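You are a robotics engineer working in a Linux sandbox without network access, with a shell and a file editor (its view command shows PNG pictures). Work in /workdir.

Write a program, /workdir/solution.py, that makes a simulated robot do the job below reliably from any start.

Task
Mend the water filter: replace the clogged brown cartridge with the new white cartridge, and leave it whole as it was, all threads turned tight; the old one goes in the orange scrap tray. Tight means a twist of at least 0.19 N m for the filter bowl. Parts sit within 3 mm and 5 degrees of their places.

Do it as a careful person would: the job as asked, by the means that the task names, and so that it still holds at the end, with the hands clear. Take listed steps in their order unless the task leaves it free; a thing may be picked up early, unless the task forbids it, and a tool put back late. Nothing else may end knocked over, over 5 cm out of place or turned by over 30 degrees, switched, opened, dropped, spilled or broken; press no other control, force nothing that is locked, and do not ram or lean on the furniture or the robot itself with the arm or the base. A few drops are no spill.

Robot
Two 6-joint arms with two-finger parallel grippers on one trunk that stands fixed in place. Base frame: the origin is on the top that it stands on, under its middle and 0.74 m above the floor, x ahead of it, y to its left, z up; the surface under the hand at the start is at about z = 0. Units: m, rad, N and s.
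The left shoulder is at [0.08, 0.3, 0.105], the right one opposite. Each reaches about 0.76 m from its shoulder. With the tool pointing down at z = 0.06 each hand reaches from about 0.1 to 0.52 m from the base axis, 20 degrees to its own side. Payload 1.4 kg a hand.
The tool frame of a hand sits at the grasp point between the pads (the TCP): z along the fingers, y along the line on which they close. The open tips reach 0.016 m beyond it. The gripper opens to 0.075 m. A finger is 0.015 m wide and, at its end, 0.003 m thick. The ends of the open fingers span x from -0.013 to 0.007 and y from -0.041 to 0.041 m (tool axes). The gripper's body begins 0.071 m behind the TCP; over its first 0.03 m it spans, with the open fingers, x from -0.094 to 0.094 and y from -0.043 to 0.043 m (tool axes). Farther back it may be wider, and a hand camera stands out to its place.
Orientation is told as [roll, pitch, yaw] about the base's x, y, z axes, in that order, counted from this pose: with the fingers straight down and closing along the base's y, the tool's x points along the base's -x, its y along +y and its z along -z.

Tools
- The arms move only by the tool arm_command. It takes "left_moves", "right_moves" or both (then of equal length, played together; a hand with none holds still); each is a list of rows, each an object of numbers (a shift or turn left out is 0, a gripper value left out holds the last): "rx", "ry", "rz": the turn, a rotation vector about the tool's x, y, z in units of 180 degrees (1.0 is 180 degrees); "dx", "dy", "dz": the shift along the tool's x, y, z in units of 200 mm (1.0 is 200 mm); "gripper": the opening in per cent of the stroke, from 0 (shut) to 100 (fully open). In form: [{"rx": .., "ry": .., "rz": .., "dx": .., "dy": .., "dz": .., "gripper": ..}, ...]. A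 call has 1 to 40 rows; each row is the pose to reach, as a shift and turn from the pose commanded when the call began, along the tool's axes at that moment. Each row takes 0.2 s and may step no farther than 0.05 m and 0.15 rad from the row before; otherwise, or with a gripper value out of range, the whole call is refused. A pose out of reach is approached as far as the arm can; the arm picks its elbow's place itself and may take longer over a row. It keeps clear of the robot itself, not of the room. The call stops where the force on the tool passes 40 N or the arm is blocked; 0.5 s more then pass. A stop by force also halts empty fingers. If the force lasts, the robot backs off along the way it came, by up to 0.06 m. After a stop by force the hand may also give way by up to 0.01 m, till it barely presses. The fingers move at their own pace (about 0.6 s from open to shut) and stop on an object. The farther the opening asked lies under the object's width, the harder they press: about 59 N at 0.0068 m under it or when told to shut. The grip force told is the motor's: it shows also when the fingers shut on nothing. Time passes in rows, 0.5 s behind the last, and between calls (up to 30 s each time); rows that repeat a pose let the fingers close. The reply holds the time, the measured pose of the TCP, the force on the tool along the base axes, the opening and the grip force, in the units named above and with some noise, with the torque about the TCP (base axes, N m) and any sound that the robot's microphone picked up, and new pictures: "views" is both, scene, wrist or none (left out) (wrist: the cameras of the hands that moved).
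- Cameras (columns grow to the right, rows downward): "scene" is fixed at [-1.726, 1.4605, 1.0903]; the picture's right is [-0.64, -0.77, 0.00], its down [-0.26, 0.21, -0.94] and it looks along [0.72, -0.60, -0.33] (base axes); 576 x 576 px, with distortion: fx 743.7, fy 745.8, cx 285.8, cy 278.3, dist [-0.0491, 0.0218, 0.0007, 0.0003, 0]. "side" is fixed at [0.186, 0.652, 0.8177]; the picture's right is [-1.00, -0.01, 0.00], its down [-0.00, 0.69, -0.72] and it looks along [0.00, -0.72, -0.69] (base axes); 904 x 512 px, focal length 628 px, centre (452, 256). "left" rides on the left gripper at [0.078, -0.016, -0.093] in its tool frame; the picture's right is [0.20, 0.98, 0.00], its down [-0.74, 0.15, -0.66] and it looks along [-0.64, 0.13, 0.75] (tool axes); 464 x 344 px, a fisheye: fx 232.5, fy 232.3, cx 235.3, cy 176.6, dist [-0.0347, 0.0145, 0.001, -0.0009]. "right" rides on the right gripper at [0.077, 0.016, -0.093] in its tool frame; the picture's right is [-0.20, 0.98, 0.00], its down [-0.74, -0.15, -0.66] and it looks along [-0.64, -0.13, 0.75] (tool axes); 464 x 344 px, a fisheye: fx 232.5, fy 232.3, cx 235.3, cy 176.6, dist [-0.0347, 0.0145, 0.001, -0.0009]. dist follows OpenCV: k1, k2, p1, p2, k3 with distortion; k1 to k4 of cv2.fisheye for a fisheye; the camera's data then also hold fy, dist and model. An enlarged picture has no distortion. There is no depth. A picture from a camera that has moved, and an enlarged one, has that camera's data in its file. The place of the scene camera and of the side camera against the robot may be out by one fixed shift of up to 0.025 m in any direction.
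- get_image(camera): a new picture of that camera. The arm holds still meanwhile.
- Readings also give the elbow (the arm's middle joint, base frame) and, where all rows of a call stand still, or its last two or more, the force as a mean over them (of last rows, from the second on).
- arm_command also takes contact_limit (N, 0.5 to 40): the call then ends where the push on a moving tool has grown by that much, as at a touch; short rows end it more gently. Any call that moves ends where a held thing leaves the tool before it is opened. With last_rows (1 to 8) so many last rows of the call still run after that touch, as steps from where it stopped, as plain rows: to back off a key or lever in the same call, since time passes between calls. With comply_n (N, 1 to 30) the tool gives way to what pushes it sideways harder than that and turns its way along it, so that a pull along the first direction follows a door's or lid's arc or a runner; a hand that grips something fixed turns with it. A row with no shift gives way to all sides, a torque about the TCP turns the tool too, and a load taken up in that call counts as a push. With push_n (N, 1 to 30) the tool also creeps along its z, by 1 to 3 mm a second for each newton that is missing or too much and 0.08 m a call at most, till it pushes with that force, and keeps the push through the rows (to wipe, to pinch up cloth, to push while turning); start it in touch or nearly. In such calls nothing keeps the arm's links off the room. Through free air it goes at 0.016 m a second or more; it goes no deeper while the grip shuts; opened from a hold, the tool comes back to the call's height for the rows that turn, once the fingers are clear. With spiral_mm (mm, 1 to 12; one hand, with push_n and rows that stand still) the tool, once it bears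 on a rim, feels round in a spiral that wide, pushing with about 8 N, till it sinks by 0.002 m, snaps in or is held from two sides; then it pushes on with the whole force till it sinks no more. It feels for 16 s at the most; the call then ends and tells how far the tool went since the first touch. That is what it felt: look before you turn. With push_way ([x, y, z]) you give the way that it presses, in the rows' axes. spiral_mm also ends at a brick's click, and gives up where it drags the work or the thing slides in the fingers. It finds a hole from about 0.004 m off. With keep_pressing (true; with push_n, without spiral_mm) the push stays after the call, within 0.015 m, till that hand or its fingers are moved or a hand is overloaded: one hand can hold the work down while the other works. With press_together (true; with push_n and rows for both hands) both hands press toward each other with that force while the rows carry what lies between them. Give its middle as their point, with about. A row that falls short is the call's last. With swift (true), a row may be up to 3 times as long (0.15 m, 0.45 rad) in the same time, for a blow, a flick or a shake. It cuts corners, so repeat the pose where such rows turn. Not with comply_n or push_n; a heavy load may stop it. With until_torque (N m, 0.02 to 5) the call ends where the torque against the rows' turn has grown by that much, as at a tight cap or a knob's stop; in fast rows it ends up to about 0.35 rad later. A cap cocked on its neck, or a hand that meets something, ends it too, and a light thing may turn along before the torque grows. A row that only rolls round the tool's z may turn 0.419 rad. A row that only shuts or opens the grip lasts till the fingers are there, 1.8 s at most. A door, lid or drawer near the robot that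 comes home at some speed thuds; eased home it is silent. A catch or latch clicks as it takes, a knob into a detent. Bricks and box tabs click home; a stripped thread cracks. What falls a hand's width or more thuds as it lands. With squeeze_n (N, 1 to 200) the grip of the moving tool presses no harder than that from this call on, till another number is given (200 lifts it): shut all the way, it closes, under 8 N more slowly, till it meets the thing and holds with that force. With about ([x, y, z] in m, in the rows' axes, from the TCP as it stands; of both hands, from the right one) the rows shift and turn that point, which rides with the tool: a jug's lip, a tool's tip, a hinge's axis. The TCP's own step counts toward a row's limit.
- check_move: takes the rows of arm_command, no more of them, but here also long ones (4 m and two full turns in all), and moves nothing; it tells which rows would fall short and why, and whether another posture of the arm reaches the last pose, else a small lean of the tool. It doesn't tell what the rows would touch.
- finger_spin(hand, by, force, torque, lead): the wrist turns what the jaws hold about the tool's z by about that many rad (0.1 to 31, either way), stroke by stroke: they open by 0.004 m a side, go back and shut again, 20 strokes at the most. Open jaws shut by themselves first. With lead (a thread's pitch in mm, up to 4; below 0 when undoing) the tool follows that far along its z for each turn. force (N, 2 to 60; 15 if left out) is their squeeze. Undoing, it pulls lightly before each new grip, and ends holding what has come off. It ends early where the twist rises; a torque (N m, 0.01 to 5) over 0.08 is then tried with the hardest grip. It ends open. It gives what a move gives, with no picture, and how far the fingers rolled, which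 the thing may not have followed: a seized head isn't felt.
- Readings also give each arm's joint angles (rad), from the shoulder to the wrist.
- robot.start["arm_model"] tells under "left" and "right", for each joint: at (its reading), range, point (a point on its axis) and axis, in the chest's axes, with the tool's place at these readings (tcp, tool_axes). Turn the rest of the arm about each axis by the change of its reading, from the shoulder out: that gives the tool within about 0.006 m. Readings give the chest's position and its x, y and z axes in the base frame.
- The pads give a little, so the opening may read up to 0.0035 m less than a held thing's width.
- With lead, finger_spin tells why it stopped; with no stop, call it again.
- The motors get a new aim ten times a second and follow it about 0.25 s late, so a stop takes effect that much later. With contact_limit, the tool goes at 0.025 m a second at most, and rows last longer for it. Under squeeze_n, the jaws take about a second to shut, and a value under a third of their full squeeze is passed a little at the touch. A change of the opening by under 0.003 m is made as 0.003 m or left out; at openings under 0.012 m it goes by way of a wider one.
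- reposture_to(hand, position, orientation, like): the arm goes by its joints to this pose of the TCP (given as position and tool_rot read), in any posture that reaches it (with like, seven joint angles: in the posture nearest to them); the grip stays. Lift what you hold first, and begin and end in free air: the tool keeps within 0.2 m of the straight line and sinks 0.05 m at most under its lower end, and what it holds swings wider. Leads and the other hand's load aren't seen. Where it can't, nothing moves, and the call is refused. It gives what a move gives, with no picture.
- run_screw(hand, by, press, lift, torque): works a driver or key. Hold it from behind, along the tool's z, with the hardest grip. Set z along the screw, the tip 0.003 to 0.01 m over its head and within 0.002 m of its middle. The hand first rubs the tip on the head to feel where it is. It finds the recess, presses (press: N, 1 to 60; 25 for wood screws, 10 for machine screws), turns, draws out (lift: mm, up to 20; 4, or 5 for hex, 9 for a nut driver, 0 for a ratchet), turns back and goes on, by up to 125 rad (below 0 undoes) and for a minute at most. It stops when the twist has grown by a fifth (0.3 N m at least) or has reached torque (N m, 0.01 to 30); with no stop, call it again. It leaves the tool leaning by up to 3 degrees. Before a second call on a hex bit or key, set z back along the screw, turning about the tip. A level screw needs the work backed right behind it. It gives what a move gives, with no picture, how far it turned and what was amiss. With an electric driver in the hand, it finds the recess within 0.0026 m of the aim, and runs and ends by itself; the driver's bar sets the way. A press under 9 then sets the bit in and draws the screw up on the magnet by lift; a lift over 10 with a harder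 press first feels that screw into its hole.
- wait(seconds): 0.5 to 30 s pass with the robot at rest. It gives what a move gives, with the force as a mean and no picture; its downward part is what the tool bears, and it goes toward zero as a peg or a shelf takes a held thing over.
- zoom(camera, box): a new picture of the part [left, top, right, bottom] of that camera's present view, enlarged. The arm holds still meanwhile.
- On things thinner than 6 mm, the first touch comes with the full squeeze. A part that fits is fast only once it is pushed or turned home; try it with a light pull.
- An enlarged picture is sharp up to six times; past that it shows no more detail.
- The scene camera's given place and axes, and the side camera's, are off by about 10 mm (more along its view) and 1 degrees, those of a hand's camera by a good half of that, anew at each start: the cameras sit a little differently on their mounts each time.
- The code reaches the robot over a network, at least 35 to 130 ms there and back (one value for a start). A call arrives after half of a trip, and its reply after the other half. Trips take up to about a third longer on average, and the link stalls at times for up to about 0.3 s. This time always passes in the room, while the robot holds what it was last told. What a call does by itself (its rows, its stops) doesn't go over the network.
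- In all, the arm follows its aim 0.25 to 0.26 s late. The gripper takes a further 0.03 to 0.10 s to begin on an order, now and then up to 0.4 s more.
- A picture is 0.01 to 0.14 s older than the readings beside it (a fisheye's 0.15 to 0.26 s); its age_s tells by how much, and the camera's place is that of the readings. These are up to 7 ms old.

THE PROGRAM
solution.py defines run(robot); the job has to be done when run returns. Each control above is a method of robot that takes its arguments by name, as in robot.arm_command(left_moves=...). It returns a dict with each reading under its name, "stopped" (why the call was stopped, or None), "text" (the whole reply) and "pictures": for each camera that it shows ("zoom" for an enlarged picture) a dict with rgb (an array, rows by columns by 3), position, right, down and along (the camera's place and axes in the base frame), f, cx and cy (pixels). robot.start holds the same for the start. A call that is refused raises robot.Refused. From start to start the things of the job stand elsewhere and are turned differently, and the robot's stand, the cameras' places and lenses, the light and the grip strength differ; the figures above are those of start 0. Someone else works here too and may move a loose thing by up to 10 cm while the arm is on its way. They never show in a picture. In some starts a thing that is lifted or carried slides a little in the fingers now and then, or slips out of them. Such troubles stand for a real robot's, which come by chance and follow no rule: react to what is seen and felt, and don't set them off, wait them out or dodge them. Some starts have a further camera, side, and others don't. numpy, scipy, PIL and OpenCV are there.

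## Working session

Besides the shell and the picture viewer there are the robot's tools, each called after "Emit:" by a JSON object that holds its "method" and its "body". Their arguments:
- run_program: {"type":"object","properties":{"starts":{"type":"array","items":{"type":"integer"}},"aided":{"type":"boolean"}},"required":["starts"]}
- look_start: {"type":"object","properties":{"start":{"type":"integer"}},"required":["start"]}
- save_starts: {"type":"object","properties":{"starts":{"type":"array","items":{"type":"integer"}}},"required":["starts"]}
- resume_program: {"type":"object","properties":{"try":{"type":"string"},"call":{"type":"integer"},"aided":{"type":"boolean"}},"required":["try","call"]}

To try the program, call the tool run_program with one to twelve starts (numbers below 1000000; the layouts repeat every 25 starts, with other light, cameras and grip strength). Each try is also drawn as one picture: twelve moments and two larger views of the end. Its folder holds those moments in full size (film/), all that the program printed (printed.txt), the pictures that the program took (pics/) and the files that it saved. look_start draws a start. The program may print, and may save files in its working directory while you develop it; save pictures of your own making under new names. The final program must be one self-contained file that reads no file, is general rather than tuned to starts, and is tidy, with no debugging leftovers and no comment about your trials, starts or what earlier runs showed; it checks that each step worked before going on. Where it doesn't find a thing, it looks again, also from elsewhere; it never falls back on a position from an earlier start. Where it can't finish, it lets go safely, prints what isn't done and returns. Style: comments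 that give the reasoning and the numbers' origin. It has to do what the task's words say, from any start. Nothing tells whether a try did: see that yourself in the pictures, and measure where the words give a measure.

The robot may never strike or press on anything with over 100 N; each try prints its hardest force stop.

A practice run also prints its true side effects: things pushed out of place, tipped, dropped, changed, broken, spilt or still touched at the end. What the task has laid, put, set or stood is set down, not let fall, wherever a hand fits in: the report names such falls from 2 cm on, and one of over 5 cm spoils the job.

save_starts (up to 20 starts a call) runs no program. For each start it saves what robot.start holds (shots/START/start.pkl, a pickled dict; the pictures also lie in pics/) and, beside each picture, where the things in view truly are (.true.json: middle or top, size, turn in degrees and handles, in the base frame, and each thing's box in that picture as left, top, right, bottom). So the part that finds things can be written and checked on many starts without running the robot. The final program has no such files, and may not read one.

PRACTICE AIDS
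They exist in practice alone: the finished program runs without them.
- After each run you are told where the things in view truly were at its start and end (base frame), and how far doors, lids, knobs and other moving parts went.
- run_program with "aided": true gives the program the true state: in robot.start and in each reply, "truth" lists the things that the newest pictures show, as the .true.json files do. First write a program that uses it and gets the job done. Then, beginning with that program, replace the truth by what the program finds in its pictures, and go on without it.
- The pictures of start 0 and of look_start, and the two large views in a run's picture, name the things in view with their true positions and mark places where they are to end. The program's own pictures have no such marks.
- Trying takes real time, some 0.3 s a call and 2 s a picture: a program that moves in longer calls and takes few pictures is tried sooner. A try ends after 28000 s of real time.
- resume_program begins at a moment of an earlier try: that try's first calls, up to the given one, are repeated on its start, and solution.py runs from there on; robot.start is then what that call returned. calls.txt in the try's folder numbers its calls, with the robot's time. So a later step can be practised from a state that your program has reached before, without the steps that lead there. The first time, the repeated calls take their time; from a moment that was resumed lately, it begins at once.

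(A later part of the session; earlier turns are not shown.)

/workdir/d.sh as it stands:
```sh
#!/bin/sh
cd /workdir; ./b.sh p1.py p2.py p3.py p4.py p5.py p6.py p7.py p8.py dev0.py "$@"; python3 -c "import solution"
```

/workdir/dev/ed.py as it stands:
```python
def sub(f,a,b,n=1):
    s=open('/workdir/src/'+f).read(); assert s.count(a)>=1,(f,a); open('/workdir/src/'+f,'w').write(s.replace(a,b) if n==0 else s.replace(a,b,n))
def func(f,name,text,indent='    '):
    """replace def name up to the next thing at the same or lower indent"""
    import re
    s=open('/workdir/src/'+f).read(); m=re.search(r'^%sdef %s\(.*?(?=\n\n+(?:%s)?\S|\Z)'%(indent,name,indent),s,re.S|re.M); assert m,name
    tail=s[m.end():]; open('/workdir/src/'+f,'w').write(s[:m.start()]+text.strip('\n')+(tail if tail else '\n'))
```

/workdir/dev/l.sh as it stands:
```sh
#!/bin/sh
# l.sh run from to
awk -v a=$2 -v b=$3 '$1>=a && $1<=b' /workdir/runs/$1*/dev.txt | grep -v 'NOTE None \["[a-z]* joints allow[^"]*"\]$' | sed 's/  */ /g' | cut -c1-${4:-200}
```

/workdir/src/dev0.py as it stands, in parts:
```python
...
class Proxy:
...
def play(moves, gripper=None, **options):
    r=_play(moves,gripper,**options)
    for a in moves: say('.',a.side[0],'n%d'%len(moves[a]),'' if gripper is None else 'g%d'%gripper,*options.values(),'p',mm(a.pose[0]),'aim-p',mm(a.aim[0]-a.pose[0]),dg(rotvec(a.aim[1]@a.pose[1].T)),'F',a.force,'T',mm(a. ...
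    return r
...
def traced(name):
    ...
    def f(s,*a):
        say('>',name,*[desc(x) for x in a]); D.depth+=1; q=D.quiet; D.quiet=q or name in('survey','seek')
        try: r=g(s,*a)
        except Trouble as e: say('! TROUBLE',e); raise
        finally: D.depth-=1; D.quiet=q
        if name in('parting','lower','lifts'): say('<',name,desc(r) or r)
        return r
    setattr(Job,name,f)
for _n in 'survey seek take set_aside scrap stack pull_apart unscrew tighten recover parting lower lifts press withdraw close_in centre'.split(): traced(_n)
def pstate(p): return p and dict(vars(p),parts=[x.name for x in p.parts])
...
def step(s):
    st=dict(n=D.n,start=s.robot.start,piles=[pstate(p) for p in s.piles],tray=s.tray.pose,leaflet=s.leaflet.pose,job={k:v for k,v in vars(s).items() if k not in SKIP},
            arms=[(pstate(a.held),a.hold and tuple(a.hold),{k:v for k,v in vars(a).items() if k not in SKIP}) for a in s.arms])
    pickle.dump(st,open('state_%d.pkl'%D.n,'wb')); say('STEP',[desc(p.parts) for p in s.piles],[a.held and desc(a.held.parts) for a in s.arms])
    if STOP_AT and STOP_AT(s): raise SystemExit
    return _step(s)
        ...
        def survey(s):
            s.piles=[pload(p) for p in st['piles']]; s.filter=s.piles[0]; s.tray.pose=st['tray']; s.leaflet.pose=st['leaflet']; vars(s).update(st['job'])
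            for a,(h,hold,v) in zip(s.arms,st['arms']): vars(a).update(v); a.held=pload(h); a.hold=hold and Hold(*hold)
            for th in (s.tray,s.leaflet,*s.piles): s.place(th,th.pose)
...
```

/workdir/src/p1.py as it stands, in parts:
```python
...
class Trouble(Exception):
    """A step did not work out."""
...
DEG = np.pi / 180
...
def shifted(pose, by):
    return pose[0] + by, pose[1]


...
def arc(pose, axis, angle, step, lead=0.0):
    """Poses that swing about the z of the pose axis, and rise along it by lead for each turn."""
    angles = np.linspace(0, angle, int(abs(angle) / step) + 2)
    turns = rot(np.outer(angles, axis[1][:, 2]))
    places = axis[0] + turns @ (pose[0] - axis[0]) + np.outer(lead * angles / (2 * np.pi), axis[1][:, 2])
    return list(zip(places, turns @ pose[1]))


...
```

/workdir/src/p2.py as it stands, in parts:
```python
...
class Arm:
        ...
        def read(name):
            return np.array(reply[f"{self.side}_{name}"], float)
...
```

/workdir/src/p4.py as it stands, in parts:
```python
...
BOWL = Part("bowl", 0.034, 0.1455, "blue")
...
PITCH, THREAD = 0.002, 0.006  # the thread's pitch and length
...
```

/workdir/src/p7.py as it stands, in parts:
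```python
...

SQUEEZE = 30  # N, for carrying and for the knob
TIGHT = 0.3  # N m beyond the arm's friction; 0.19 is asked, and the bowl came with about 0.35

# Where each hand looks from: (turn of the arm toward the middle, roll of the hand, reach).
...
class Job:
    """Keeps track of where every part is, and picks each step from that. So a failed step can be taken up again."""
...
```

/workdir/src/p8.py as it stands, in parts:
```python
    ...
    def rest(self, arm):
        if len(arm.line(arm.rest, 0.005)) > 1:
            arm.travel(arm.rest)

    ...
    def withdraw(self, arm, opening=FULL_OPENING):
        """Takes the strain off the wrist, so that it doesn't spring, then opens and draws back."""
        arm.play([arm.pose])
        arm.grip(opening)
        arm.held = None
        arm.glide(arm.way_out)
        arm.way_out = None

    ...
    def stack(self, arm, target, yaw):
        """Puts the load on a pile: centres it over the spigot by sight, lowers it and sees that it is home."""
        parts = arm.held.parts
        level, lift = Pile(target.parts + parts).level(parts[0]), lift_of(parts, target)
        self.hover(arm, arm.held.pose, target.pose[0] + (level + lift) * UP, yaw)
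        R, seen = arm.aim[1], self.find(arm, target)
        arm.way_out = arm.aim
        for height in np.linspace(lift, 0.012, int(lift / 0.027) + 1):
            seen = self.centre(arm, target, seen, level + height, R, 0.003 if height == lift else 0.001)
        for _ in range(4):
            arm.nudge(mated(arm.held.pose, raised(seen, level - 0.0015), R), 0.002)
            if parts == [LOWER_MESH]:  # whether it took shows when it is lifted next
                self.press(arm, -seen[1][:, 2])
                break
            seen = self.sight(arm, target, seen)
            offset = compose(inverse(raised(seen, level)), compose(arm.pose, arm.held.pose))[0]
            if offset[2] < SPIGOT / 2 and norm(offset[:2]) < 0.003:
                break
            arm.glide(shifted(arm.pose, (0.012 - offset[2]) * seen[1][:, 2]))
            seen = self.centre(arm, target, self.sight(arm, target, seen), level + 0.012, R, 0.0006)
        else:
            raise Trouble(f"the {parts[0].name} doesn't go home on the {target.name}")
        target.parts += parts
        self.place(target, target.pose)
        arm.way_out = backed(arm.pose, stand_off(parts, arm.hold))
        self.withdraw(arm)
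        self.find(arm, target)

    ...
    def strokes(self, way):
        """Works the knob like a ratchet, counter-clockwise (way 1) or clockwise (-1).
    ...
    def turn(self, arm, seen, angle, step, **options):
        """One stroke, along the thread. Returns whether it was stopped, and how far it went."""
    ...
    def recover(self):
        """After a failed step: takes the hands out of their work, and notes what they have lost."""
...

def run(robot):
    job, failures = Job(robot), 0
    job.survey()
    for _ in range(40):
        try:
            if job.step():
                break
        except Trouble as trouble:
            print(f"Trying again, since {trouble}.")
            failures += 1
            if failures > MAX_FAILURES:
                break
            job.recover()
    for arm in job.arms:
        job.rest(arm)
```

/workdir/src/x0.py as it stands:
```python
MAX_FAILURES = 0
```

```bash
cd /workdir && python3 - <<'E'
exec(open('dev/ed.py').read())
sub('p7.py','''SQUEEZE = 30  # N, for carrying and for the knob
TIGHT = 0.3  # N m beyond the arm's friction; 0.19 is asked, and the bowl came with about 0.35
''','''SQUEEZE = 30  # N, for carrying and for the knob, round which the fingers then slip before 1.1 N m
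# Over the thread's last 30 degrees the twist rises to about 0.33 N m, then the bowl meets its seat.
# 0.19 N m is asked, and the arm's friction adds up to 0.15 to the reading.
TIGHT = 0.42
''')
func('p8.py','tighten','''
    def twist(self, arm, seen):
        """Winds up the wrist in small steps. Returns the greatest twist that the bowl stands still against."""
        greatest = 0.0
        for _ in range(10):
            arm.play(arc(arm.aim, seen, -2 * DEG, 1)[-1:] * 3)
            greatest = max(greatest, (arm.torque + np.cross(arm.pose[0] - seen[0], arm.force)) @ seen[1][:, 2])
            if greatest > TIGHT:
                break
        return greatest

    def tighten(self):
        self.screwed, total = True, 0.0
        for arm, seen, angle in self.strokes(-1):
            arm.play([shifted(arm.aim, -0.002 * seen[1][:, 2])])  # a light push starts the thread
            stopped, turned = self.turn(arm, seen, angle, 0.06, until_torque=0.3)
            total += turned
            if stopped and turned < 20 * DEG and self.twist(arm, seen) > TIGHT:
                break
            if total > 12 * np.pi:
                raise Trouble("the bowl doesn't come tight")
        self.withdraw(arm)
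        if self.filter.loose > 0.2 * THREAD:
            raise Trouble("the bowl binds before the end of its thread")
''')
sub('p8.py','''R, 0.003 if height == lift else 0.001)''','''R, 0.003 if height == lift else 0.002 if parts[0] is BOWL and height > 0.02 else 0.001)''')
s=open('src/p8.py').read()
s=s[:s.index('def run(robot)')]+'''def run(robot):
    job, failures = Job(robot), 0
    try:
        job.survey()
        for _ in range(60):
            try:
                if failures:
                    job.recover()
                if job.step():
                    break
                failures = 0
            except Trouble as trouble:
                failures += 1
                if failures > MAX_FAILURES:
                    raise
                print(f"Trying again, since {trouble}.")
        for arm in job.arms:
            job.rest(arm)
    except Trouble as trouble:
        print(f"Not done: {trouble}.")
'''
open('src/p8.py','w').write(s)
sub('dev0.py',"'parting','lower','lifts')","'parting','lower','lifts','twist')")
sub('dev0.py',"press withdraw","press twist withdraw")
open('src/x0.py','w').write('MAX_FAILURES = 2\n')
E
./d.sh x0.py
```

```text
(no output)
```

Emit:
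{"method": "run_program", "body": {"starts": [0,1,3,6,7,8], "aided": true}}

```text
start 0: the program ran to its end; ended at 501 s after 382 calls; force stops 0; side effects: wf bowl is still touched; picture: runs/026_start0/film.png
truly, at the start (base frame, m): white cartridge middle [0.204, -0.325, 0.016], turned 175.0 degrees; mesh screen middle [0.165, -0.17, 0.076], turned -90.0 degrees; resin cartridge middle [0.165, -0.17, 0.093], turned -90.0 degrees; mesh screen middle [0.165, -0.17, 0.111], turned -90.0 degrees; carbon cartridge middle [0.165, -0.17, 0.128], turned -90.0 degrees; top strainer middle [0.165, -0.17, 0.146], turned -90.0 degrees; filter bowl middle [0.165, -0.17, 0.107], turned -90.0 degrees; clogged brown cartridge middle [0.165, -0.17, 0.058], turned -90.0 degrees; orange scrap tray top [0.141, -0.47, 0.004], turned -70.0 degrees; filter leaflet middle [0.425, -0.291, 0.133], turned -81.0 degrees; orange scrap tray middle [0.141, -0.47, 0.014], turned -70.0 degrees
truly, at the end (base frame, m): white cartridge middle [0.204, -0.325, 0.016], turned 175.0 degrees; mesh screen middle [0.164, -0.17, 0.076], turned -90.0 degrees; resin cartridge middle [0.165, -0.17, 0.093], turned -94.0 degrees; mesh screen middle [0.165, -0.17, 0.111], turned -94.0 degrees; carbon cartridge middle [0.166, -0.17, 0.128], turned -94.0 degrees; top strainer middle [0.166, -0.17, 0.146], turned -94.0 degrees; filter bowl middle [0.165, -0.17, 0.113], turned 104.0 degrees; clogged brown cartridge middle [0.165, -0.17, 0.058], turned -90.0 degrees; orange scrap tray top [0.141, -0.47, 0.004], turned -70.0 degrees; filter leaflet middle [0.425, -0.291, 0.133], turned -81.0 degrees; orange scrap tray middle [0.141, -0.47, 0.014], turned -70.0 degrees
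*options)
  File "solution.py", line 418, in play
    reply = robot.arm_command(**{arm.side + "_moves": arm.rows(poses, gripper) for arm, poses in parts.items()},
                              **options)
  File "solution.py", line 1574, in f
    D.n+=1; r=getattr(s.r,name)(**kw); D.t=r.get('t',D.t); D.last=r
              ~~~~~~~~~~~~~~~~~^^^^^^
           ~~~~~~~~~~~~^^
Refused: row 1 steps farther than a row can; nothing moved

start 1: the program ran to its end; ended at 386 s after 263 calls; force stops 0; side effects: wf screen1 is still touched; picture: runs/026_start1/film.png
truly, at the start (base frame, m): white cartridge middle [0.218, -0.14, 0.016], turned -98.0 degrees; mesh screen middle [0.4, -0.279, 0.076], turned 135.0 degrees; resin cartridge middle [0.4, -0.279, 0.093], turned 135.0 degrees; mesh screen middle [0.4, -0.279, 0.111], turned 135.0 degrees; carbon cartridge middle [0.4, -0.279, 0.128], turned 135.0 degrees; top strainer middle [0.4, -0.279, 0.146], turned 135.0 degrees; filter bowl middle [0.4, -0.279, 0.107], turned 135.0 degrees; clogged brown cartridge middle [0.4, -0.279, 0.058], turned 135.0 degrees; orange scrap tray top [0.38, -0.028, 0.004], turned -41.0 degrees; filter leaflet middle [0.243, -0.589, 0.133], turned 131.0 degrees; orange scrap tray middle [0.38, -0.028, 0.014], turned -41.0 degrees
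truly, at the end (base frame, m): white cartridge middle [0.218, -0.14, 0.016], turned -98.0 degrees; mesh screen middle [0.4, -0.279, 0.076], turned 137.0 degrees; resin cartridge middle [0.567, -0.451, 0.029], turned 121.0 degrees; mesh screen middle [0.568, -0.452, 0.047], turned 122.0 degrees; carbon cartridge middle [0.569, -0.453, 0.064], turned 123.0 degrees; top strainer middle [0.569, -0.453, 0.082], turned 123.0 degrees; filter bowl middle [0.517, -0.166, 0.073], turned -69.0 degrees; clogged brown cartridge middle [0.4, -0.279, 0.058], turned 137.0 degrees; orange scrap tray top [0.38, -0.028, 0.004], turned -41.0 degrees; filter leaflet middle [0.243, -0.589, 0.133], turned 131.0 degrees
Trying again, since the place meant for the upper mesh isn't bare table.
Trying again, since the place meant for the upper mesh isn't bare table.
Not done: the place meant for the upper mesh isn't bare table.

start 3: the program ran to its end; ended at 1062 s after 951 calls; force stops 0; side effects: none; picture: runs/026_start3/film.png
truly, at the start (base frame, m): white cartridge middle [0.021, 0.09, 0.016], turned 175.0 degrees; mesh screen middle [0.165, 0.23, 0.076], turned -90.0 degrees; resin cartridge middle [0.165, 0.229, 0.093], turned -91.0 degrees; mesh screen middle [0.166, 0.229, 0.111], turned -91.0 degrees; carbon cartridge middle [0.166, 0.228, 0.128], turned -94.0 degrees; top strainer middle [0.166, 0.229, 0.146], turned -93.0 degrees; filter bowl middle [0.165, 0.23, 0.107], turned -87.0 degrees; clogged brown cartridge middle [0.165, 0.23, 0.058], turned -90.0 degrees; filter leaflet middle [0.417, 0.342, 0.133], turned -70.0 degrees; orange scrap tray middle [0.219, -0.097, 0.014], turned -112.0 degrees
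truly, at the end (base frame, m): 
Trying again, since the left hand stays 0.0101 m off its place at the white cartridge.
Trying again, since the right hand stays 0.0038 m off its place at the filter.
Trying again, since the right hand stays 0.0031 m off its place at the filter.

start 6: the program ran to its end; ended at 522 s after 378 calls; force stops 2, the hardest at 44 N; side effects: wf screen0 is still touched; picture: runs/026_start6/film.png
truly, at the start (base frame, m): white cartridge middle [0.07, -0.084, 0.016], turned 20.0 degrees; mesh screen middle [0.165, 0.03, 0.076], turned -90.0 degrees; resin cartridge middle [0.165, 0.03, 0.093], turned -90.0 degrees; mesh screen middle [0.165, 0.03, 0.111], turned -90.0 degrees; carbon cartridge middle [0.165, 0.03, 0.128], turned -90.0 degrees; top strainer middle [0.165, 0.03, 0.146], turned -90.0 degrees; filter bowl middle [0.165, 0.03, 0.107], turned -90.0 degrees; clogged brown cartridge middle [0.165, 0.03, 0.058], turned -90.0 degrees; orange scrap tray top [0.249, -0.182, 0.004], turned 90.0 degrees; orange scrap tray middle [0.249, -0.182, 0.014], turned 90.0 degrees; filter leaflet middle [0.503, -0.001, 0.133], turned -94.0 degrees
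truly, at the end (base frame, m): white cartridge middle [0.076, -0.103, 0.019], turned 89.0 degrees; mesh screen middle [0.075, -0.101, 0.061], turned -36.0 degrees; resin cartridge middle [0.325, 0.358, 0.016], turned -23.0 degrees; mesh screen middle [0.325, 0.358, 0.034], turned -23.0 degrees; carbon cartridge middle [0.325, 0.358, 0.051], turned -21.0 degrees; top strainer middle [0.325, 0.358, 0.069], turned -21.0 degrees; filter bowl middle [0.258, 0.219, 0.073], turned 95.0 degrees; clogged brown cartridge middle [0.075, -0.101, 0.044], turned -36.0 degrees; orange scrap tray top [0.249, -0.182, 0.004], turned 90.0 degrees; orange scrap tray middle [0.249, -0.182, 0.014], turned 90.0 degrees; filter leaflet middle [0.503, -0.001, 0.133], turned -94.0 degrees
Trying again, since the left hand was stopped on its way down: stopped in row 1 (left hand): the force on the tool passed its limit at 44 N (the readings are from after the stop); the commanded pose is now the measured one.
Trying again, since the left hand was stopped on its way down: stopped in row 1 (left hand): the force on the tool passed its limit at 41 N (the readings are from after the stop); the commanded pose is now the measured one.
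Trying again, since the left hand stays 0.0051 m off its place at the white cartridge.
Trying again, since the white cartridge is nowhere to be seen.
Not done: the white cartridge stands 0.027 m from where it was seen.

start 7: the program ran to its end; ended at 1182 s after 854 calls; force stops 2, the hardest at 43 N; side effects: none; picture: runs/026_start7/film.png
truly, at the start (base frame, m): white cartridge middle [0.03, -0.14, 0.016], turned -74.0 degrees; mesh screen middle [0.165, -0.07, 0.076], turned -90.0 degrees; resin cartridge middle [0.165, -0.07, 0.093], turned -90.0 degrees; mesh screen middle [0.165, -0.07, 0.111], turned -90.0 degrees; carbon cartridge middle [0.165, -0.07, 0.128], turned -90.0 degrees; top strainer middle [0.165, -0.07, 0.146], turned -90.0 degrees; filter bowl middle [0.165, -0.07, 0.107], turned -90.0 degrees; clogged brown cartridge middle [0.165, -0.07, 0.058], turned -90.0 degrees; orange scrap tray top [0.222, -0.35, 0.004], turned -62.0 degrees; orange scrap tray middle [0.222, -0.35, 0.014], turned -62.0 degrees; filter leaflet middle [0.432, -0.135, 0.133], turned -89.0 degrees
truly, at the end (base frame, m): white cartridge middle [0.164, -0.07, 0.058], turned -83.0 degrees; mesh screen middle [0.164, -0.07, 0.076], turned -90.0 degrees; resin cartridge middle [0.163, -0.069, 0.093], turned -89.0 degrees; mesh screen middle [0.163, -0.069, 0.111], turned -89.0 degrees; carbon cartridge middle [0.163, -0.068, 0.128], turned -88.0 degrees; top strainer middle [0.163, -0.068, 0.146], turned -88.0 degrees; filter bowl middle [0.165, -0.07, 0.107], turned 0.0 degrees; clogged brown cartridge middle [0.225, -0.35, 0.02], turned -38.0 degrees; orange scrap tray top [0.222, -0.35, 0.004], turned -62.0 degrees; orange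 scrap tray middle [0.222, -0.35, 0.014], turned -62.0 degrees
Trying again, since the left hand was stopped on its way down: stopped in row 1 (left hand): the force on the tool passed its limit at 42 N (the readings are from after the stop); the commanded pose is now the measured one.
Trying again, since the white cartridge stands 0.031 m from where it was seen.
Trying again, since the scrap tray stands 0.031 m from where it was seen.
Trying again, since the right hand was stopped on its way down: stopped in row 1 (right hand): the force on the tool passed its limit at 43 N (the readings are from after the stop); the commanded pose is now the measured one.
Trying again, since the white cartridge stands 0.027 m from where it was seen.
Trying again, since the left hand stays 0.0036 m off its place at the filter.
Trying again, since the bowl doesn't come tight.

start 8: the program ran to its end; ended at 98 s after 53 calls; force stops 0; side effects: none; picture: runs/026_start8/film.png
truly, at the start (base frame, m): white cartridge middle [0.151, -0.113, 0.016], turned -131.0 degrees; mesh screen middle [0.165, 0.13, 0.076], turned -90.0 degrees; resin cartridge middle [0.165, 0.13, 0.093], turned -90.0 degrees; mesh screen middle [0.165, 0.13, 0.111], turned -90.0 degrees; carbon cartridge middle [0.165, 0.13, 0.128], turned -90.0 degrees; top strainer middle [0.165, 0.13, 0.146], turned -90.0 degrees; filter bowl middle [0.165, 0.13, 0.107], turned -90.0 degrees; clogged brown cartridge middle [0.165, 0.13, 0.058], turned -90.0 degrees; orange scrap tray top [0.282, -0.196, 0.004], turned -75.0 degrees; filter leaflet middle [0.463, 0.232, 0.133], turned -85.0 degrees; orange scrap tray middle [0.282, -0.196, 0.014], turned -75.0 degrees
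truly, at the end (base frame, m): white cartridge middle [0.151, -0.113, 0.016], turned -131.0 degrees; mesh screen middle [0.165, 0.13, 0.076], turned -90.0 degrees; resin cartridge middle [0.165, 0.13, 0.093], turned -90.0 degrees; mesh screen middle [0.165, 0.13, 0.111], turned -90.0 degrees; carbon cartridge middle [0.165, 0.13, 0.128], turned -90.0 degrees; top strainer middle [0.165, 0.13, 0.146], turned -90.0 degrees; filter bowl middle [0.165, 0.13, 0.107], turned -90.0 degrees; clogged brown cartridge middle [0.165, 0.13, 0.058], turned -90.0 degrees; orange scrap tray top [0.282, -0.196, 0.004], turned -75.0 degrees
Trying again, since the right arm finds no clear way.
Trying again, since the right arm finds no clear way.
Not done: the right arm finds no clear way.
```

```bash
cd /workdir; for s in 0 1 3 6 7 8; do echo "== $s"; grep -E "STEP|TROUBLE|END|< twist|CHECK" runs/026_start$s/dev.txt | uniq -f3 | sed 's/  */ /g' | cut -c1-150; done
```

```text
== 0
 41 84.9 STEP ['bas+bro+low+res+upp+car+str+bow', 'whi'] [None, None]
 382 500.4 END real 602 cpu 22
== 1
 41 85.9 STEP ['bas+bro+low+res+upp+car+str+bow', 'whi'] [None, None]
 181 295.5 STEP ['bas+bro+low+res+upp+car+str', 'whi'] [None, 'bow']
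 206 320.0 STEP ['bas+bro+low+res+upp+car+str', 'whi', 'bow'] [None, None]
 227 341.8 STEP ['bas+bro+low+res', 'whi', 'bow'] [None, 'upp+car+str']
 239 358.4 ! TROUBLE the place meant for the upper mesh isn't bare table
 239 358.4 STEP ['bas+bro+low+res', 'whi', 'bow'] [None, 'upp+car+str']
 250 372.8 ! TROUBLE the place meant for the upper mesh isn't bare table
 250 372.8 STEP ['bas+bro+low+res', 'whi', 'bow'] [None, 'upp+car+str']
 263 385.5 ! TROUBLE the place meant for the upper mesh isn't bare table
 263 385.5 END real 487 cpu 30
== 3
 41 82.5 STEP ['bas+bro+low+res+upp+car+str+bow', 'whi'] [None, None]
 303 386.0 STEP ['bas+bro+low+res+upp+car+str', 'whi'] [None, 'bow']
 330 410.0 STEP ['bas+bro+low+res+upp+car+str', 'whi', 'bow'] [None, None]
 353 432.6 STEP ['bas+bro+low', 'whi', 'bow'] [None, 'res+upp+car+str']
 378 459.9 STEP ['bas+bro+low', 'whi', 'bow', 'res+upp+car+str'] [None, None]
 382 465.3 CHECK left hand would fall short: row 33, 34 (row 33: the arm would meet the robot's body; short by 0.006 m and 0.017 rad; no clear posture
 395 480.1 ! TROUBLE the left hand stays 0.0101 m off its place at the white cartridge
 395 480.1 STEP ['bas+bro+low', 'whi', 'bow', 'res+upp+car+str'] [None, None]
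 416 496.8 STEP ['bas+bro+low', 'bow', 'res+upp+car+str'] ['whi', None]
 438 520.9 STEP ['bas+bro+low', 'bow', 'res+upp+car+str', 'whi'] [None, None]
 453 538.2 STEP ['bas', 'bow', 'res+upp+car+str', 'whi'] ['bro+low', None]
 491 572.2 STEP ['bas', 'bow', 'res+upp+car+str', 'whi'] ['low', 'bro']
 507 593.8 STEP ['bas', 'bow', 'res+upp+car+str', 'whi'] ['low', None]
 530 618.3 STEP ['bas', 'bow', 'res+upp+car+str', 'whi+low'] [None, None]
 547 630.8 STEP ['bas', 'bow', 'res+upp+car+str'] ['whi+low', None]
 568 648.5 STEP ['bas+whi+low', 'bow', 'res+upp+car+str'] [None, None]
 593 673.7 STEP ['bas+whi+low', 'bow'] [None, 'res+upp+car+str']
 610 690.0 ! TROUBLE the right hand stays 0.0038 m off its place at the filter
 611 691.8 STEP ['bas+whi+low', 'bow'] [None, 'res+upp+car+str']
 630 703.1 ! TROUBLE the right hand stays 0.0031 m off its place at the filter
 631 704.7 STEP ['bas+whi+low', 'bow'] [None, 'res+upp+car+str']
 652 720.4 STEP ['bas+whi+low+res+upp+car+str', 'bow'] [None, None]
 673 739.2 STEP ['bas+whi+low+res+upp+car+str'] [None, 'bow']
 706 766.4 STEP ['bas+whi+low+res+upp+car+str+bow'] [None, None]
 946 1049.4 < twist 0.4949
 951 1062.2 END real 1448 cpu 54
== 6
 41 85.7 STEP ['bas+bro+low+res+upp+car+str+bow', 'whi'] [None, None]
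 181 295.6 STEP ['bas+bro+low+res+upp+car+str', 'whi'] ['bow', None]
 205 317.9 ! TROUBLE the left hand was stopped on its way down: stopped in row 1 (left hand): the force on the tool passed its limit at 44 N (the read
 205 317.9 STEP ['bas+bro+low+res+upp+car+str', 'whi'] ['bow', None]
 229 337.9 ! TROUBLE the left hand was stopped on its way down: stopped in row 1 (left hand): the force on the tool passed its limit at 41 N (the read
 229 337.9 STEP ['bas+bro+low+res+upp+car+str', 'whi'] ['bow', None]
 255 362.4 STEP ['bas+bro+low+res+upp+car+str', 'whi', 'bow'] [None, None]
 274 381.9 STEP ['bas+bro+low', 'whi', 'bow'] ['res+upp+car+str', None]
 296 406.3 STEP ['bas+bro+low', 'whi', 'bow', 'res+upp+car+str'] [None, None]
 311 424.5 STEP ['bas+bro', 'whi', 'bow', 'res+upp+car+str'] ['low', None]
 326 436.0 ! TROUBLE the left hand stays 0.0051 m off its place at the white cartridge
 327 437.8 STEP ['bas+bro', 'whi', 'bow', 'res+upp+car+str'] ['low', None]
 375 511.8 ! TROUBLE the white cartridge is nowhere to be seen
 375 511.8 STEP ['bas+bro', 'whi', 'bow', 'res+upp+car+str'] ['low', None]
 378 521.4 ! TROUBLE the white cartridge stands 0.027 m from where it was seen
 378 521.4 END real 708 cpu 28
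== 7
 41 85.7 STEP ['bas+bro+low+res+upp+car+str+bow', 'whi'] [None, None]
 195 321.2 STEP ['bas+bro+low+res+upp+car+str', 'whi'] ['bow', None]
 217 342.6 ! TROUBLE the left hand was stopped on its way down: stopped in row 1 (left hand): the force on the tool passed its limit at 42 N (the read
 217 342.6 STEP ['bas+bro+low+res+upp+car+str', 'whi'] ['bow', None]
 238 362.4 STEP ['bas+bro+low+res+upp+car+str', 'whi', 'bow'] [None, None]
 265 387.3 STEP ['bas+bro+low', 'whi', 'bow'] ['res+upp+car+str', None]
 286 410.6 STEP ['bas+bro+low', 'whi', 'bow', 'res+upp+car+str'] [None, None]
 292 424.1 ! TROUBLE the white cartridge stands 0.031 m from where it was seen
 292 424.1 STEP ['bas+bro+low', 'whi', 'bow', 'res+upp+car+str'] [None, None]
 307 442.2 STEP ['bas+bro+low', 'bow', 'res+upp+car+str'] [None, 'whi']
 327 467.7 STEP ['bas+bro+low', 'bow', 'res+upp+car+str', 'whi'] [None, None]
 350 499.1 STEP ['bas', 'bow', 'res+upp+car+str', 'whi'] ['bro+low', None]
 380 529.5 STEP ['bas', 'bow', 'res+upp+car+str', 'whi'] ['low', 'bro']
 385 542.4 ! TROUBLE the scrap tray stands 0.031 m from where it was seen
 385 542.4 STEP ['bas', 'bow', 'res+upp+car+str', 'whi'] ['low', 'bro']
 401 556.7 ! TROUBLE the right hand was stopped on its way down: stopped in row 1 (right hand): the force on the tool passed its limit at 43 N (the re
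 401 556.7 STEP ['bas', 'bow', 'res+upp+car+str', 'whi'] ['low', 'bro']
 415 572.2 STEP ['bas', 'bow', 'res+upp+car+str', 'whi'] ['low', None]
 420 582.5 ! TROUBLE the white cartridge stands 0.027 m from where it was seen
 420 582.5 STEP ['bas', 'bow', 'res+upp+car+str', 'whi'] ['low', None]
 450 607.9 STEP ['bas', 'bow', 'res+upp+car+str', 'whi+low'] [None, None]
 469 622.9 STEP ['bas', 'bow', 'res+upp+car+str'] ['whi+low', None]
 484 636.6 STEP ['bas+whi+low', 'bow', 'res+upp+car+str'] [None, None]
 513 663.3 STEP ['bas+whi+low', 'bow'] ['res+upp+car+str', None]
 528 682.2 STEP ['bas+whi+low+res+upp+car+str', 'bow'] [None, None]
 543 698.3 STEP ['bas+whi+low+res+upp+car+str'] ['bow', None]
 560 712.7 ! TROUBLE the left hand stays 0.0036 m off its place at the filter
 561 714.3 STEP ['bas+whi+low+res+upp+car+str'] ['bow', None]
 612 753.1 STEP ['bas+whi+low+res+upp+car+str+bow'] [None, None]
 819 1134.6 ! TROUBLE the bowl doesn't come tight
 822 1139.0 STEP ['bas+whi+low+res+upp+car+str+bow'] [None, None]
 849 1172.0 < twist 0.5891
 854 1182.0 END real 1585 cpu 56
== 8
 41 84.9 STEP ['bas+bro+low+res+upp+car+str+bow', 'whi'] [None, None]
 43 94.2 CHECK right hand would fall short: row 35 (row 35: the arm would meet the other arm; short by 0.005 m and 0.0 rad; no clear posture reaches t
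 45 94.2 ! TROUBLE the right arm finds no clear way
 45 94.2 STEP ['bas+bro+low+res+upp+car+str+bow', 'whi'] [None, None]
 47 95.6 CHECK right hand would fall short: row 35 (row 35: the arm would meet the other arm; short by 0.005 m and 0.0 rad; no clear posture reaches t
 49 95.6 ! TROUBLE the right arm finds no clear way
 49 95.6 STEP ['bas+bro+low+res+upp+car+str+bow', 'whi'] [None, None]
 51 97.1 CHECK right hand would fall short: row 35 (row 35: the arm would meet the other arm; short by 0.005 m and 0.0 rad; no clear posture reaches t
 53 97.1 ! TROUBLE the right arm finds no clear way
 53 97.1 END real 85 cpu 15
```

```bash
cd /workdir && dev/l.sh 026_start0 41 75 160 | grep -v LOOK | head -40; echo ...; dev/l.sh 026_start0 362 400 200 | grep -v LOOK | head -50; grep -E "LOOK" runs/026_start0/dev.txt | sed -E 's/ *([0-9]+).*bowl\(([^)]*)\).*/\1:\2/' | awk '{print $3,$5}' | uniq | tr '\n' ';'; grep "< lifts" runs/026_start0/dev.txt | awk '{print $1,$NF}' | tr '\n' ';'
```

```text
 41 84.9 . r n19 p [211.4 -513.5 332.8] aim-p [-2.3 0.5 -2.8] [0.4 0.8 -0.0] F [-0.6 -0.5 1.6] T [-30.0 -60.0 20.0] gap 74.9
 41 84.9 STEP ['bas+bro+low+res+upp+car+str+bow', 'whi'] [None, None]
 41 84.9 > unscrew
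 42 94.5 . l n1 g100 200 p [211.2 513.9 331.6] aim-p [-2.1 -0.9 -1.6] [-0.2 0.5 -0.2] F [ 0.1 -0.1 1.1] T [50.0 -60.0 -20.0] gap 74.9
 44 102.3 . l n35 p [200.2 -128.1 220.7] aim-p [-1.5 0.3 -0.2] [-0.2 0.7 -0.6] F [-3.7 4.5 -2.8] T [0.0 -40.0 20.0] gap 74.9
 45 102.3 fit 0.65 L0.65 at [161.9 -183.9 8.0] moved [-3.1 -17.8 8.0] lean [-0.0 2.7] <- find
 45 102.3 > close_in left filter 0.0600
 46 103.7 . l n3 p [194.2 -135.3 225.2] aim-p [-1.2 -1.6 3.3] [-1.0 0.3 -0.1] F [ 2.3 -3.6 2. ] T [40.0 -50.0 -40.0] gap 74.9
 47 103.7 fit 0.67 L0.57 at [160.7 -185.7 9.0] moved [-1.2 -1.8 1.1] lean [-0.1 2.9] <- follow
 48 105.5 . l n5 p [173.3 -160.6 202.5] aim-p [1.8 -0.7 0.4] [-0.3 -0.5 0.5] F [ 3.1 -4. 3.2] T [-10.0 20.0 0.0] gap 74.9
 49 105.5 fit 0.74 L0.51 at [162.7 -185.3 9.2] moved [2.0 0.4 0.2] lean [-0.2 3.0] <- follow
 50 106.6 . l n2 p [176.7 -158.9 200.2] aim-p [2.8 -1.6 2.8] [-0.8 -1.0 -0.0] F [ 2.9 -5.7 2.3] T [70.0 50.0 10.0] gap 74.9
 51 106.6 fit 0.72 L0.52 at [165.3 -184.2 9.3] moved [2.6 1.1 0.1] lean [-0.3 3.1] <- follow
 52 108.0 . l n3 p [168.4 -169.2 191.1] aim-p [0.9 -1.7 -4.0] [0.5 -0.1 0.6] F [ 1.7 -1.1 1.8] T [10.0 30.0 -40.0] gap 74.9
 53 108.0 fit 0.76 L0.50 at [162.3 -184.0 7.8] moved [-3.0 0.2 -1.6] lean [-0.2 2.9] <- follow
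 54 109.1 . l n2 p [166.2 -170.5 187.3] aim-p [0.8 -0.8 -2.5] [0.4 -0.2 0.7] F [ 0.8 -0.6 1.4] T [80.0 30.0 -40.0] gap 74.9
 55 109.1 fit 0.71 L0.51 at [162.1 -183.7 8.6] moved [-0.2 0.3 0.8] lean [-0.1 2.9] <- follow
 56 111.7 . l n1 g0 30 p [164.9 -171.5 185.7] aim-p [2.1 0.2 -0.9] [0.3 -0.8 0.5] F [-3.5 4. -0.1] T [-170.0 170.0 -70.0] gap 33.8
 57 115.1 NOTE None ['left hand out of reach, approached as far as the arm can: row 14 (row 14: the arm would meet the other arm; short by 0.0 m and 0.07 rad)']
 57 115.1 . l n14 p [159.4 -171.0 186.9] aim-p [-1.1 1.4 -1.7] [-0.3 1.3 6.3] F [0.2 2.6 0. ] T [430.0 -270.0 -100.0] gap 33.8
 58 115.8 . l n1 p [161.0 -170.3 187.2] aim-p [-1.6 -0.7 -0.3] [0.4 0.5 2.7] F [-0.2 -3.9 3.9] T [130.0 60.0 70.0] gap 33.8
 59 117.3 . l n1 g72 200 p [160.8 -170.5 187.3] aim-p [-1.4 -0.5 -0.4] [0.4 0.4 3.1] F [-0.3 0. 0.2] T [0.0 10.0 -30.0] gap 54.0
 60 120.8 . l n14 p [169.8 -175.6 187.9] aim-p [-2.8 4.3 -2.6] [0.7 0.6 2.8] F [-4.6 4.3 -3.4] T [-20.0 -50.0 60.0] gap 54.0
 61 120.8 fit 0.69 L0.45 at [163.3 -176.7 6.6] moved [1.2 7.1 -1.9] lean [-0.2 2.5] <- follow
 62 122.2 . l n3 p [166.4 -162.7 186.4] aim-p [3.6 -2.2 1.6] [0.2 -1.0 2.6] F [ 2.8 -3.6 2.8] T [-10.0 30.0 -60.0] gap 54.0
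 63 122.2 fit 0.73 L0.50 at [163.8 -182.2 9.1] moved [0.5 -5.5 2.4] lean [-0.1 2.8] <- follow
 64 123.3 . l n2 p [169.2 -167.4 187.2] aim-p [-0.5 -4.0 1.9] [-0.7 -0.6 0.2] F [-2.9 4.8 -1.7] T [-10.0 60.0 -80.0] gap 54.0
 65 123.3 fit 0.78 L0.51 at [162.7 -183.7 8.2] moved [-1.1 -1.5 -0.9] lean [-0.1 2.8] <- follow
 66 124.5 . l n2 p [167.8 -169.6 187.5] aim-p [-2.0 -2.1 2.8] [-0.7 -0.0 0.1] F [ 2.1 -2.7 1.6] T [70.0 10.0 -20.0] gap 54.0
 67 124.5 fit 0.75 L0.50 at [161.9 -183.8 8.9] moved [-0.8 -0.2 0.7] lean [-0.1 3.0] <- follow
 68 126.2 . l n1 g0 30 p [166.6 -169.5 188.6] aim-p [-0.8 -2.2 1.7] [-0.6 -0.4 -0.2] F [-0.9 1.3 0.1] T [60.0 70.0 -20.0] gap 34.2
 69 129.6 NOTE None ['left hand out of reach, approached as far as the arm can: row 14 (row 14: the arm would meet the other arm; short by 0.0 m and 0.087 rad)'
 69 129.6 . l n14 p [159.5 -168.9 189.1] aim-p [-0.5 -1.4 1.6] [-1.2 0.7 6.4] F [-0.4 5.7 0.4] T [260.0 -40.0 -60.0] gap 34.2
 70 130.5 . l n1 p [160.7 -168.3 189.3] aim-p [-1.2 -0.6 -0.2] [0.1 0.1 3.7] F [-3.8 -1. 5.6] T [-30.0 -70.0 100.0] gap 34.2
 71 131.9 . l n1 g72 200 p [159.9 -168.5 189.6] aim-p [-0.4 -0.4 -0.5] [0.2 -0.0 4.1] F [-0.3 0. 0.2] T [0.0 0.0 0.0] gap 54.3
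 72 135.3 . l n14 p [171.1 -177.5 190.9] aim-p [-5.3 5.8 -0.2] [0.5 0.8 2.8] F [-3.2 4.8 -3.3] T [0.0 -20.0 50.0] gap 54.3
 73 135.3 fit 0.77 L0.44 at [164.0 -175.3 5.5] moved [2.1 8.6 -3.4] lean [-0.2 2.4] <- follow
 74 136.6 . l n3 p [168.0 -161.9 186.7] aim-p [2.9 -1.8 0.6] [0.5 -0.9 2.5] F [ 3.1 -4.6 3.6] T [-20.0 -40.0 -60.0] gap 54.3
 75 136.6 fit 0.74 L0.50 at [164.8 -182.8 8.6] moved [0.7 -7.5 3.1] lean [-0.2 2.7] <- follow
...
 362 476.0 . l n2 p [165.2 -170.4 192.2] aim-p [-2.5 -1.0 4.7] [-0.5 0.3 0.1] F [ 3.2 -5.4 4.1] T [0.0 -60.0 30.0] gap 53.6
 363 476.0 fit 0.73 L0.48 at [161.6 -183.4 8.9] moved [0.2 -0.2 0.7] lean [-0.0 2.9] <- follow
 364 477.7 . l n1 g0 30 p [165.0 -170.7 192.2] aim-p [-2.3 -0.7 4.7] [-0.6 0.4 0.1] F [-3.4 5.6 0. ] T [-260.0 20.0 10.0] gap 34.2
 365 481.1 NOTE None ['left hand out of reach, approached as far as the arm can: row 14 (row 14: the arm would meet the other arm; short by 0.0 m and 0.105 rad)']
 365 481.1 . l n14 p [157.8 -169.9 192.9] aim-p [1.2 -2.7 4.6] [-2.0 0.8 8.8] F [0.1 4.1 0.2] T [120.0 110.0 -590.0] gap 34.6
 365 481.1 > lifts left 
 366 482.1 NOTE None ['left hand out of reach, approached as far as the arm can: row 2 (row 2: the arm would meet the other arm; short by 0.006 m and 0.0 rad)']
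 366 482.1 . l n2 p [157.9 -170.1 193.3] aim-p [1.1 -2.2 11.1] [-2.2 0.4 8.1] F [ 2.5 6.6 -2.7] T [-80.0 160.0 -650.0] gap 34.2
 367 483.1 . l n2 p [159.7 -169.4 192.0] aim-p [-0.7 -3.2 5.5] [-1.7 1.0 7.2] F [0. 1. 9.4] T [160.0 230.0 -510.0] gap 34.2
 367 483.1 < lifts False
 368 484.0 . l n1 p [161.0 -169.1 191.2] aim-p [-1.3 -0.3 0.8] [0.9 0.4 4.1] F [-5.3 8.2 8.3] T [-210.0 -100.0 120.0] gap 34.2
 369 485.8 . l n1 g72 200 p [160.3 -168.9 192.9] aim-p [-0.6 -0.5 -0.9] [1.0 0.5 4.4] F [-0.1 -2.3 1.5] T [20.0 -10.0 10.0] gap 54.0
 370 489.4 . l n14 p [164.5 -173.3 191.0] aim-p [-1.8 1.9 5.9] [0.3 -0.2 4.6] F [-4.3 5.3 -0.4] T [20.0 -20.0 60.0] gap 54.0
 371 489.4 fit 0.71 L0.46 at [162.9 -179.8 7.4] moved [1.3 3.6 -1.5] lean [-0.0 2.6] <- follow
 372 490.7 . l n3 p [165.6 -165.5 191.7] aim-p [1.9 -2.3 2.6] [0.0 -0.6 2.0] F [ 2.7 -4.2 4.9] T [0.0 40.0 -50.0] gap 54.0
 373 490.7 fit 0.73 L0.48 at [164.3 -182.7 8.5] moved [1.4 -2.9 1.1] lean [-0.3 2.7] <- follow
 374 491.9 . l n2 p [169.9 -169.1 192.1] aim-p [-1.3 -2.9 2.0] [-0.8 0.2 -0.1] F [-3.2 5.8 -3. ] T [-20.0 0.0 -40.0] gap 54.0
 375 491.9 fit 0.74 L0.49 at [162.9 -182.5 8.2] moved [-1.4 0.3 -0.3] lean [-0.2 2.6] <- follow
 376 493.0 . l n2 p [168.2 -169.5 192.1] aim-p [-3.5 -2.1 3.9] [-1.3 0.1 -0.7] F [ 3. -4.8 3.6] T [70.0 -10.0 80.0] gap 54.0
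 377 493.0 fit 0.72 L0.49 at [161.5 -183.6 8.9] moved [-1.3 -1.1 0.7] lean [-0.1 2.9] <- follow
 378 494.8 . l n1 g0 30 p [167.8 -169.3 192.2] aim-p [-3.1 -2.3 3.8] [-1.2 -0.1 -0.6] F [ 0.3 -2.2 0.6] T [70.0 60.0 10.0] gap 33.8
 379 498.5 NOTE None ['left hand out of reach, approached as far as the arm can: row 14 (row 14: the arm would meet the other arm; short by 0.001 m and 0.105 rad)']
 379 498.5 . l n14 p [149.5 -155.0 191.1] aim-p [9.1 -15.5 5.3] [-4.5 -1.5 8.7] F [-8.6 14.7 11.5] T [-170.0 70.0 -320.0] gap 28.1
 379 498.5 > lifts left 
 380 499.4 NOTE None ['left hand out of reach, approached as far as the arm can: row 2 (row 2: the arm would meet the other arm; short by 0.006 m and 0.0 rad)']
 380 499.4 . l n2 p [149.6 -155.0 191.2] aim-p [9.0 -15.2 12.2] [-4.5 -1.4 8.5] F [-8.2 14. 9.8] T [-200.0 60.0 -270.0] gap 28.1
 381 500.4 . l n2 p [149.6 -155.1 189.6] aim-p [9.0 -15.4 6.8] [-4.1 -1.1 8.3] F [-10.1 12.4 19.5] T [50.0 0.0 -280.0] gap 28.1
 381 500.4 < lifts False
 382 500.4 Traceback (most recent call last):
 382 500.4 END real 602 cpu 22
107 y-90;107 y-10;108 y69;108 y147;109 y-133;109 y-57;110 y22;110 y101;110 y178;111 y-105;111 y-26;112 y52;112 y127;113 y-157;113 y-79;113 y-4;113 y63;113 y77;113 y78;113 y80;113 y82;114 y154;115 y156;113 y159;113 y-125;113 y-43;113 y35;113 y103;113 y104;113 y98;185 False;199 False;215 False;229 False;243 False;259 False;275 False;291 False;309 False;323 False;337 False;351 False;367 False;381 False;
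```

```bash
cd /workdir && grep -h CHECK runs/026_start8/dev.txt runs/026_start3/dev.txt | cut -c1-330 | head -12; grep -c "out of reach" runs/026_start*/dev.txt; cat dev/m1.py | head -50; cat dev/all.sh
```

```text
  43   94.2   CHECK right hand would fall short: row 35 (row 35: the arm would meet the other arm; short by 0.005 m and 0.0 rad; no clear posture reaches the last pose from here; it does with the tool turned by [0.035, 0.227, 0.105] rad about the base axes)
  44   94.2   CHECK right hand would fall short: row 35 (row 35: the arm would meet the other arm; short by 0.005 m and 0.0 rad; no clear posture reaches the last pose from here; it does with the tool turned by [0.035, 0.227, 0.105] rad about the base axes)
  45   94.2   CHECK right hand would fall short: row 35 (row 35: the arm would meet the other arm; short by 0.005 m and 0.0 rad; no clear posture reaches the last pose from here; it does with the tool turned by [0.035, 0.227, 0.105] rad about the base axes)
  47   95.6   CHECK right hand would fall short: row 35 (row 35: the arm would meet the other arm; short by 0.005 m and 0.0 rad; no clear posture reaches the last pose from here; it does with the tool turned by [0.035, 0.227, 0.105] rad about the base axes)
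  48   95.6   CHECK right hand would fall short: row 35 (row 35: the arm would meet the other arm; short by 0.005 m and 0.0 rad; no clear posture reaches the last pose from here; it does with the tool turned by [0.035, 0.227, 0.105] rad about the base axes)
  49   95.6   CHECK right hand would fall short: row 35 (row 35: the arm would meet the other arm; short by 0.005 m and 0.0 rad; no clear posture reaches the last pose from here; it does with the tool turned by [0.035, 0.227, 0.105] rad about the base axes)
  51   97.1   CHECK right hand would fall short: row 35 (row 35: the arm would meet the other arm; short by 0.005 m and 0.0 rad; no clear posture reaches the last pose from here; it does with the tool turned by [0.035, 0.227, 0.105] rad about the base axes)
  52   97.1   CHECK right hand would fall short: row 35 (row 35: the arm would meet the other arm; short by 0.005 m and 0.0 rad; no clear posture reaches the last pose from here; it does with the tool turned by [0.035, 0.227, 0.105] rad about the base axes)
  53   97.1   CHECK right hand would fall short: row 35 (row 35: the arm would meet the other arm; short by 0.005 m and 0.0 rad; no clear posture reaches the last pose from here; it does with the tool turned by [0.035, 0.227, 0.105] rad about the base axes)
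 382  465.3   CHECK left hand would fall short: row 33, 34 (row 33: the arm would meet the robot's body; short by 0.006 m and 0.017 rad; no clear posture reaches the last pose from here; it does with the tool turned by [0.262, 0.0, 0.0] rad about the base axes)
runs/026_start0/dev.txt:40
runs/026_start1/dev.txt:0
runs/026_start3/dev.txt:6
runs/026_start6/dev.txt:3
runs/026_start7/dev.txt:5
runs/026_start8/dev.txt:0
# logic test: perfect robot, stubbed perception
exec(open('/workdir/dev/off.py').read()); exec(compile(open('/workdir/solution.py').read(),'solution.py','exec'))
import traceback
class V:
    def __init__(s,arm): s.arm=arm; s.tool=arm.pose; s.screens=[]; s.eye=arm.pose[0]
    def fit(s,shape,pose,*a): return Sight(pose,0.9,0.3)
class J(Job):
    def look(s,arm,at=None): return V(arm)
    def survey(s):
        T=truth(s.n); play({a:rise(a) for a in s.arms})
        for k,th in (('filter',s.filter),('white',s.piles[1]),('tray',s.tray),('leaflet',s.leaflet)): s.place(th,(T[k][0],yawed(T[k][1])))
        G=GRID[::4,::4].reshape(-1,3); ok=(G[:,0]>0)&(G[:,0]<.53)&(abs(G[:,1])<.48)
        if s.n in(1,2): ok=(G[:,0]>0)&(G[:,0]*.82+G[:,1]*.72<.344-.07)&(G[:,1]>-.5)
        for a in s.arms: ok&=block((a.foot,LEVEL),.035,.1,1)(G)>.06
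        for k,b in s.room.items():
            if k!='table': ok&=b(G+.003*UP)>.075
        s.places=G[ok]
        for a in s.arms: s.rest(a)
    def clasp(s,arm,width,squeeze): s.robot.W[arm.side]=width; Job.clasp(s,arm,width,squeeze)
    def parting(s,view,pile,seen,whole): return s.want
    def take(s,pile,parts,arm,hold,yaw):
        s.want=parts[0]; s.log.append('%s take %s t%d'%(arm.side[0],parts[0].name[:5],round(hold.tilt/DEG))); Job.take(s,pile,parts,arm,hold,yaw)
    def set_aside(s,arm): Job.set_aside(s,arm); s.log.append('aside(%.2f,%.2f)'%tuple(s.piles[-1].pose[0][:2]))
    def lower(s,arm,depth): d=depth-.02 if depth>.04 else .015; arm.play(arm.line(shifted(arm.aim,-d*UP))); return d
    def lifts(s,arm,seen): return s.filter.loose>=THREAD
    def tighten(s):
        for k,(arm,seen,angle) in enumerate(s.strokes(-1)):
            s.turn(arm,seen,angle,.06)
            if k==2: break
        s.log.append('%s tight %d'%(arm.side[0],angle/DEG)); s.withdraw(arm)
class M(Mock):
    W={}
    def arm_command(s,**kw):
        Mock.arm_command(s,**kw)
        for k in s.G: s.G[k]=max(s.G[k],s.W.get(k,0)) if s.G[k]<.01 else s.G[k]
        return s.reply()
for n in map(int,sys.argv[1:]):
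    m=M(n); j=J(m); j.n=n; j.log=[]; t0=time.time()
    try:
        j.survey()
        for _ in range(25):
            if j.step(): break
        for a in j.arms: j.rest(a)
        print(n,'OK' if j.filter.parts==MENDED else 'BAD',round(m.t),m.calls,round(time.time()-t0),'; '.join(j.log),flush=True)
    except Trouble as e: print(n,'TROUBLE',e,'; '.join(j.log),[f.name for f in traceback.extract_tb(e.__traceback__)][2:],flush=True)
cd /workdir; ./b.sh p1.py p2.py p3.py p4.py p5.py p6.py p7.py p8.py; (python3 dev/m1.py $(seq 0 12) > /tmp/a.txt 2>&1 &  python3 dev/m1.py $(seq 13 24) > /tmp/b.txt 2>&1; wait); cat /tmp/a.txt /tmp/b.txt | sed 's/ take//g; s/aside//g' | cut -c1-320
```

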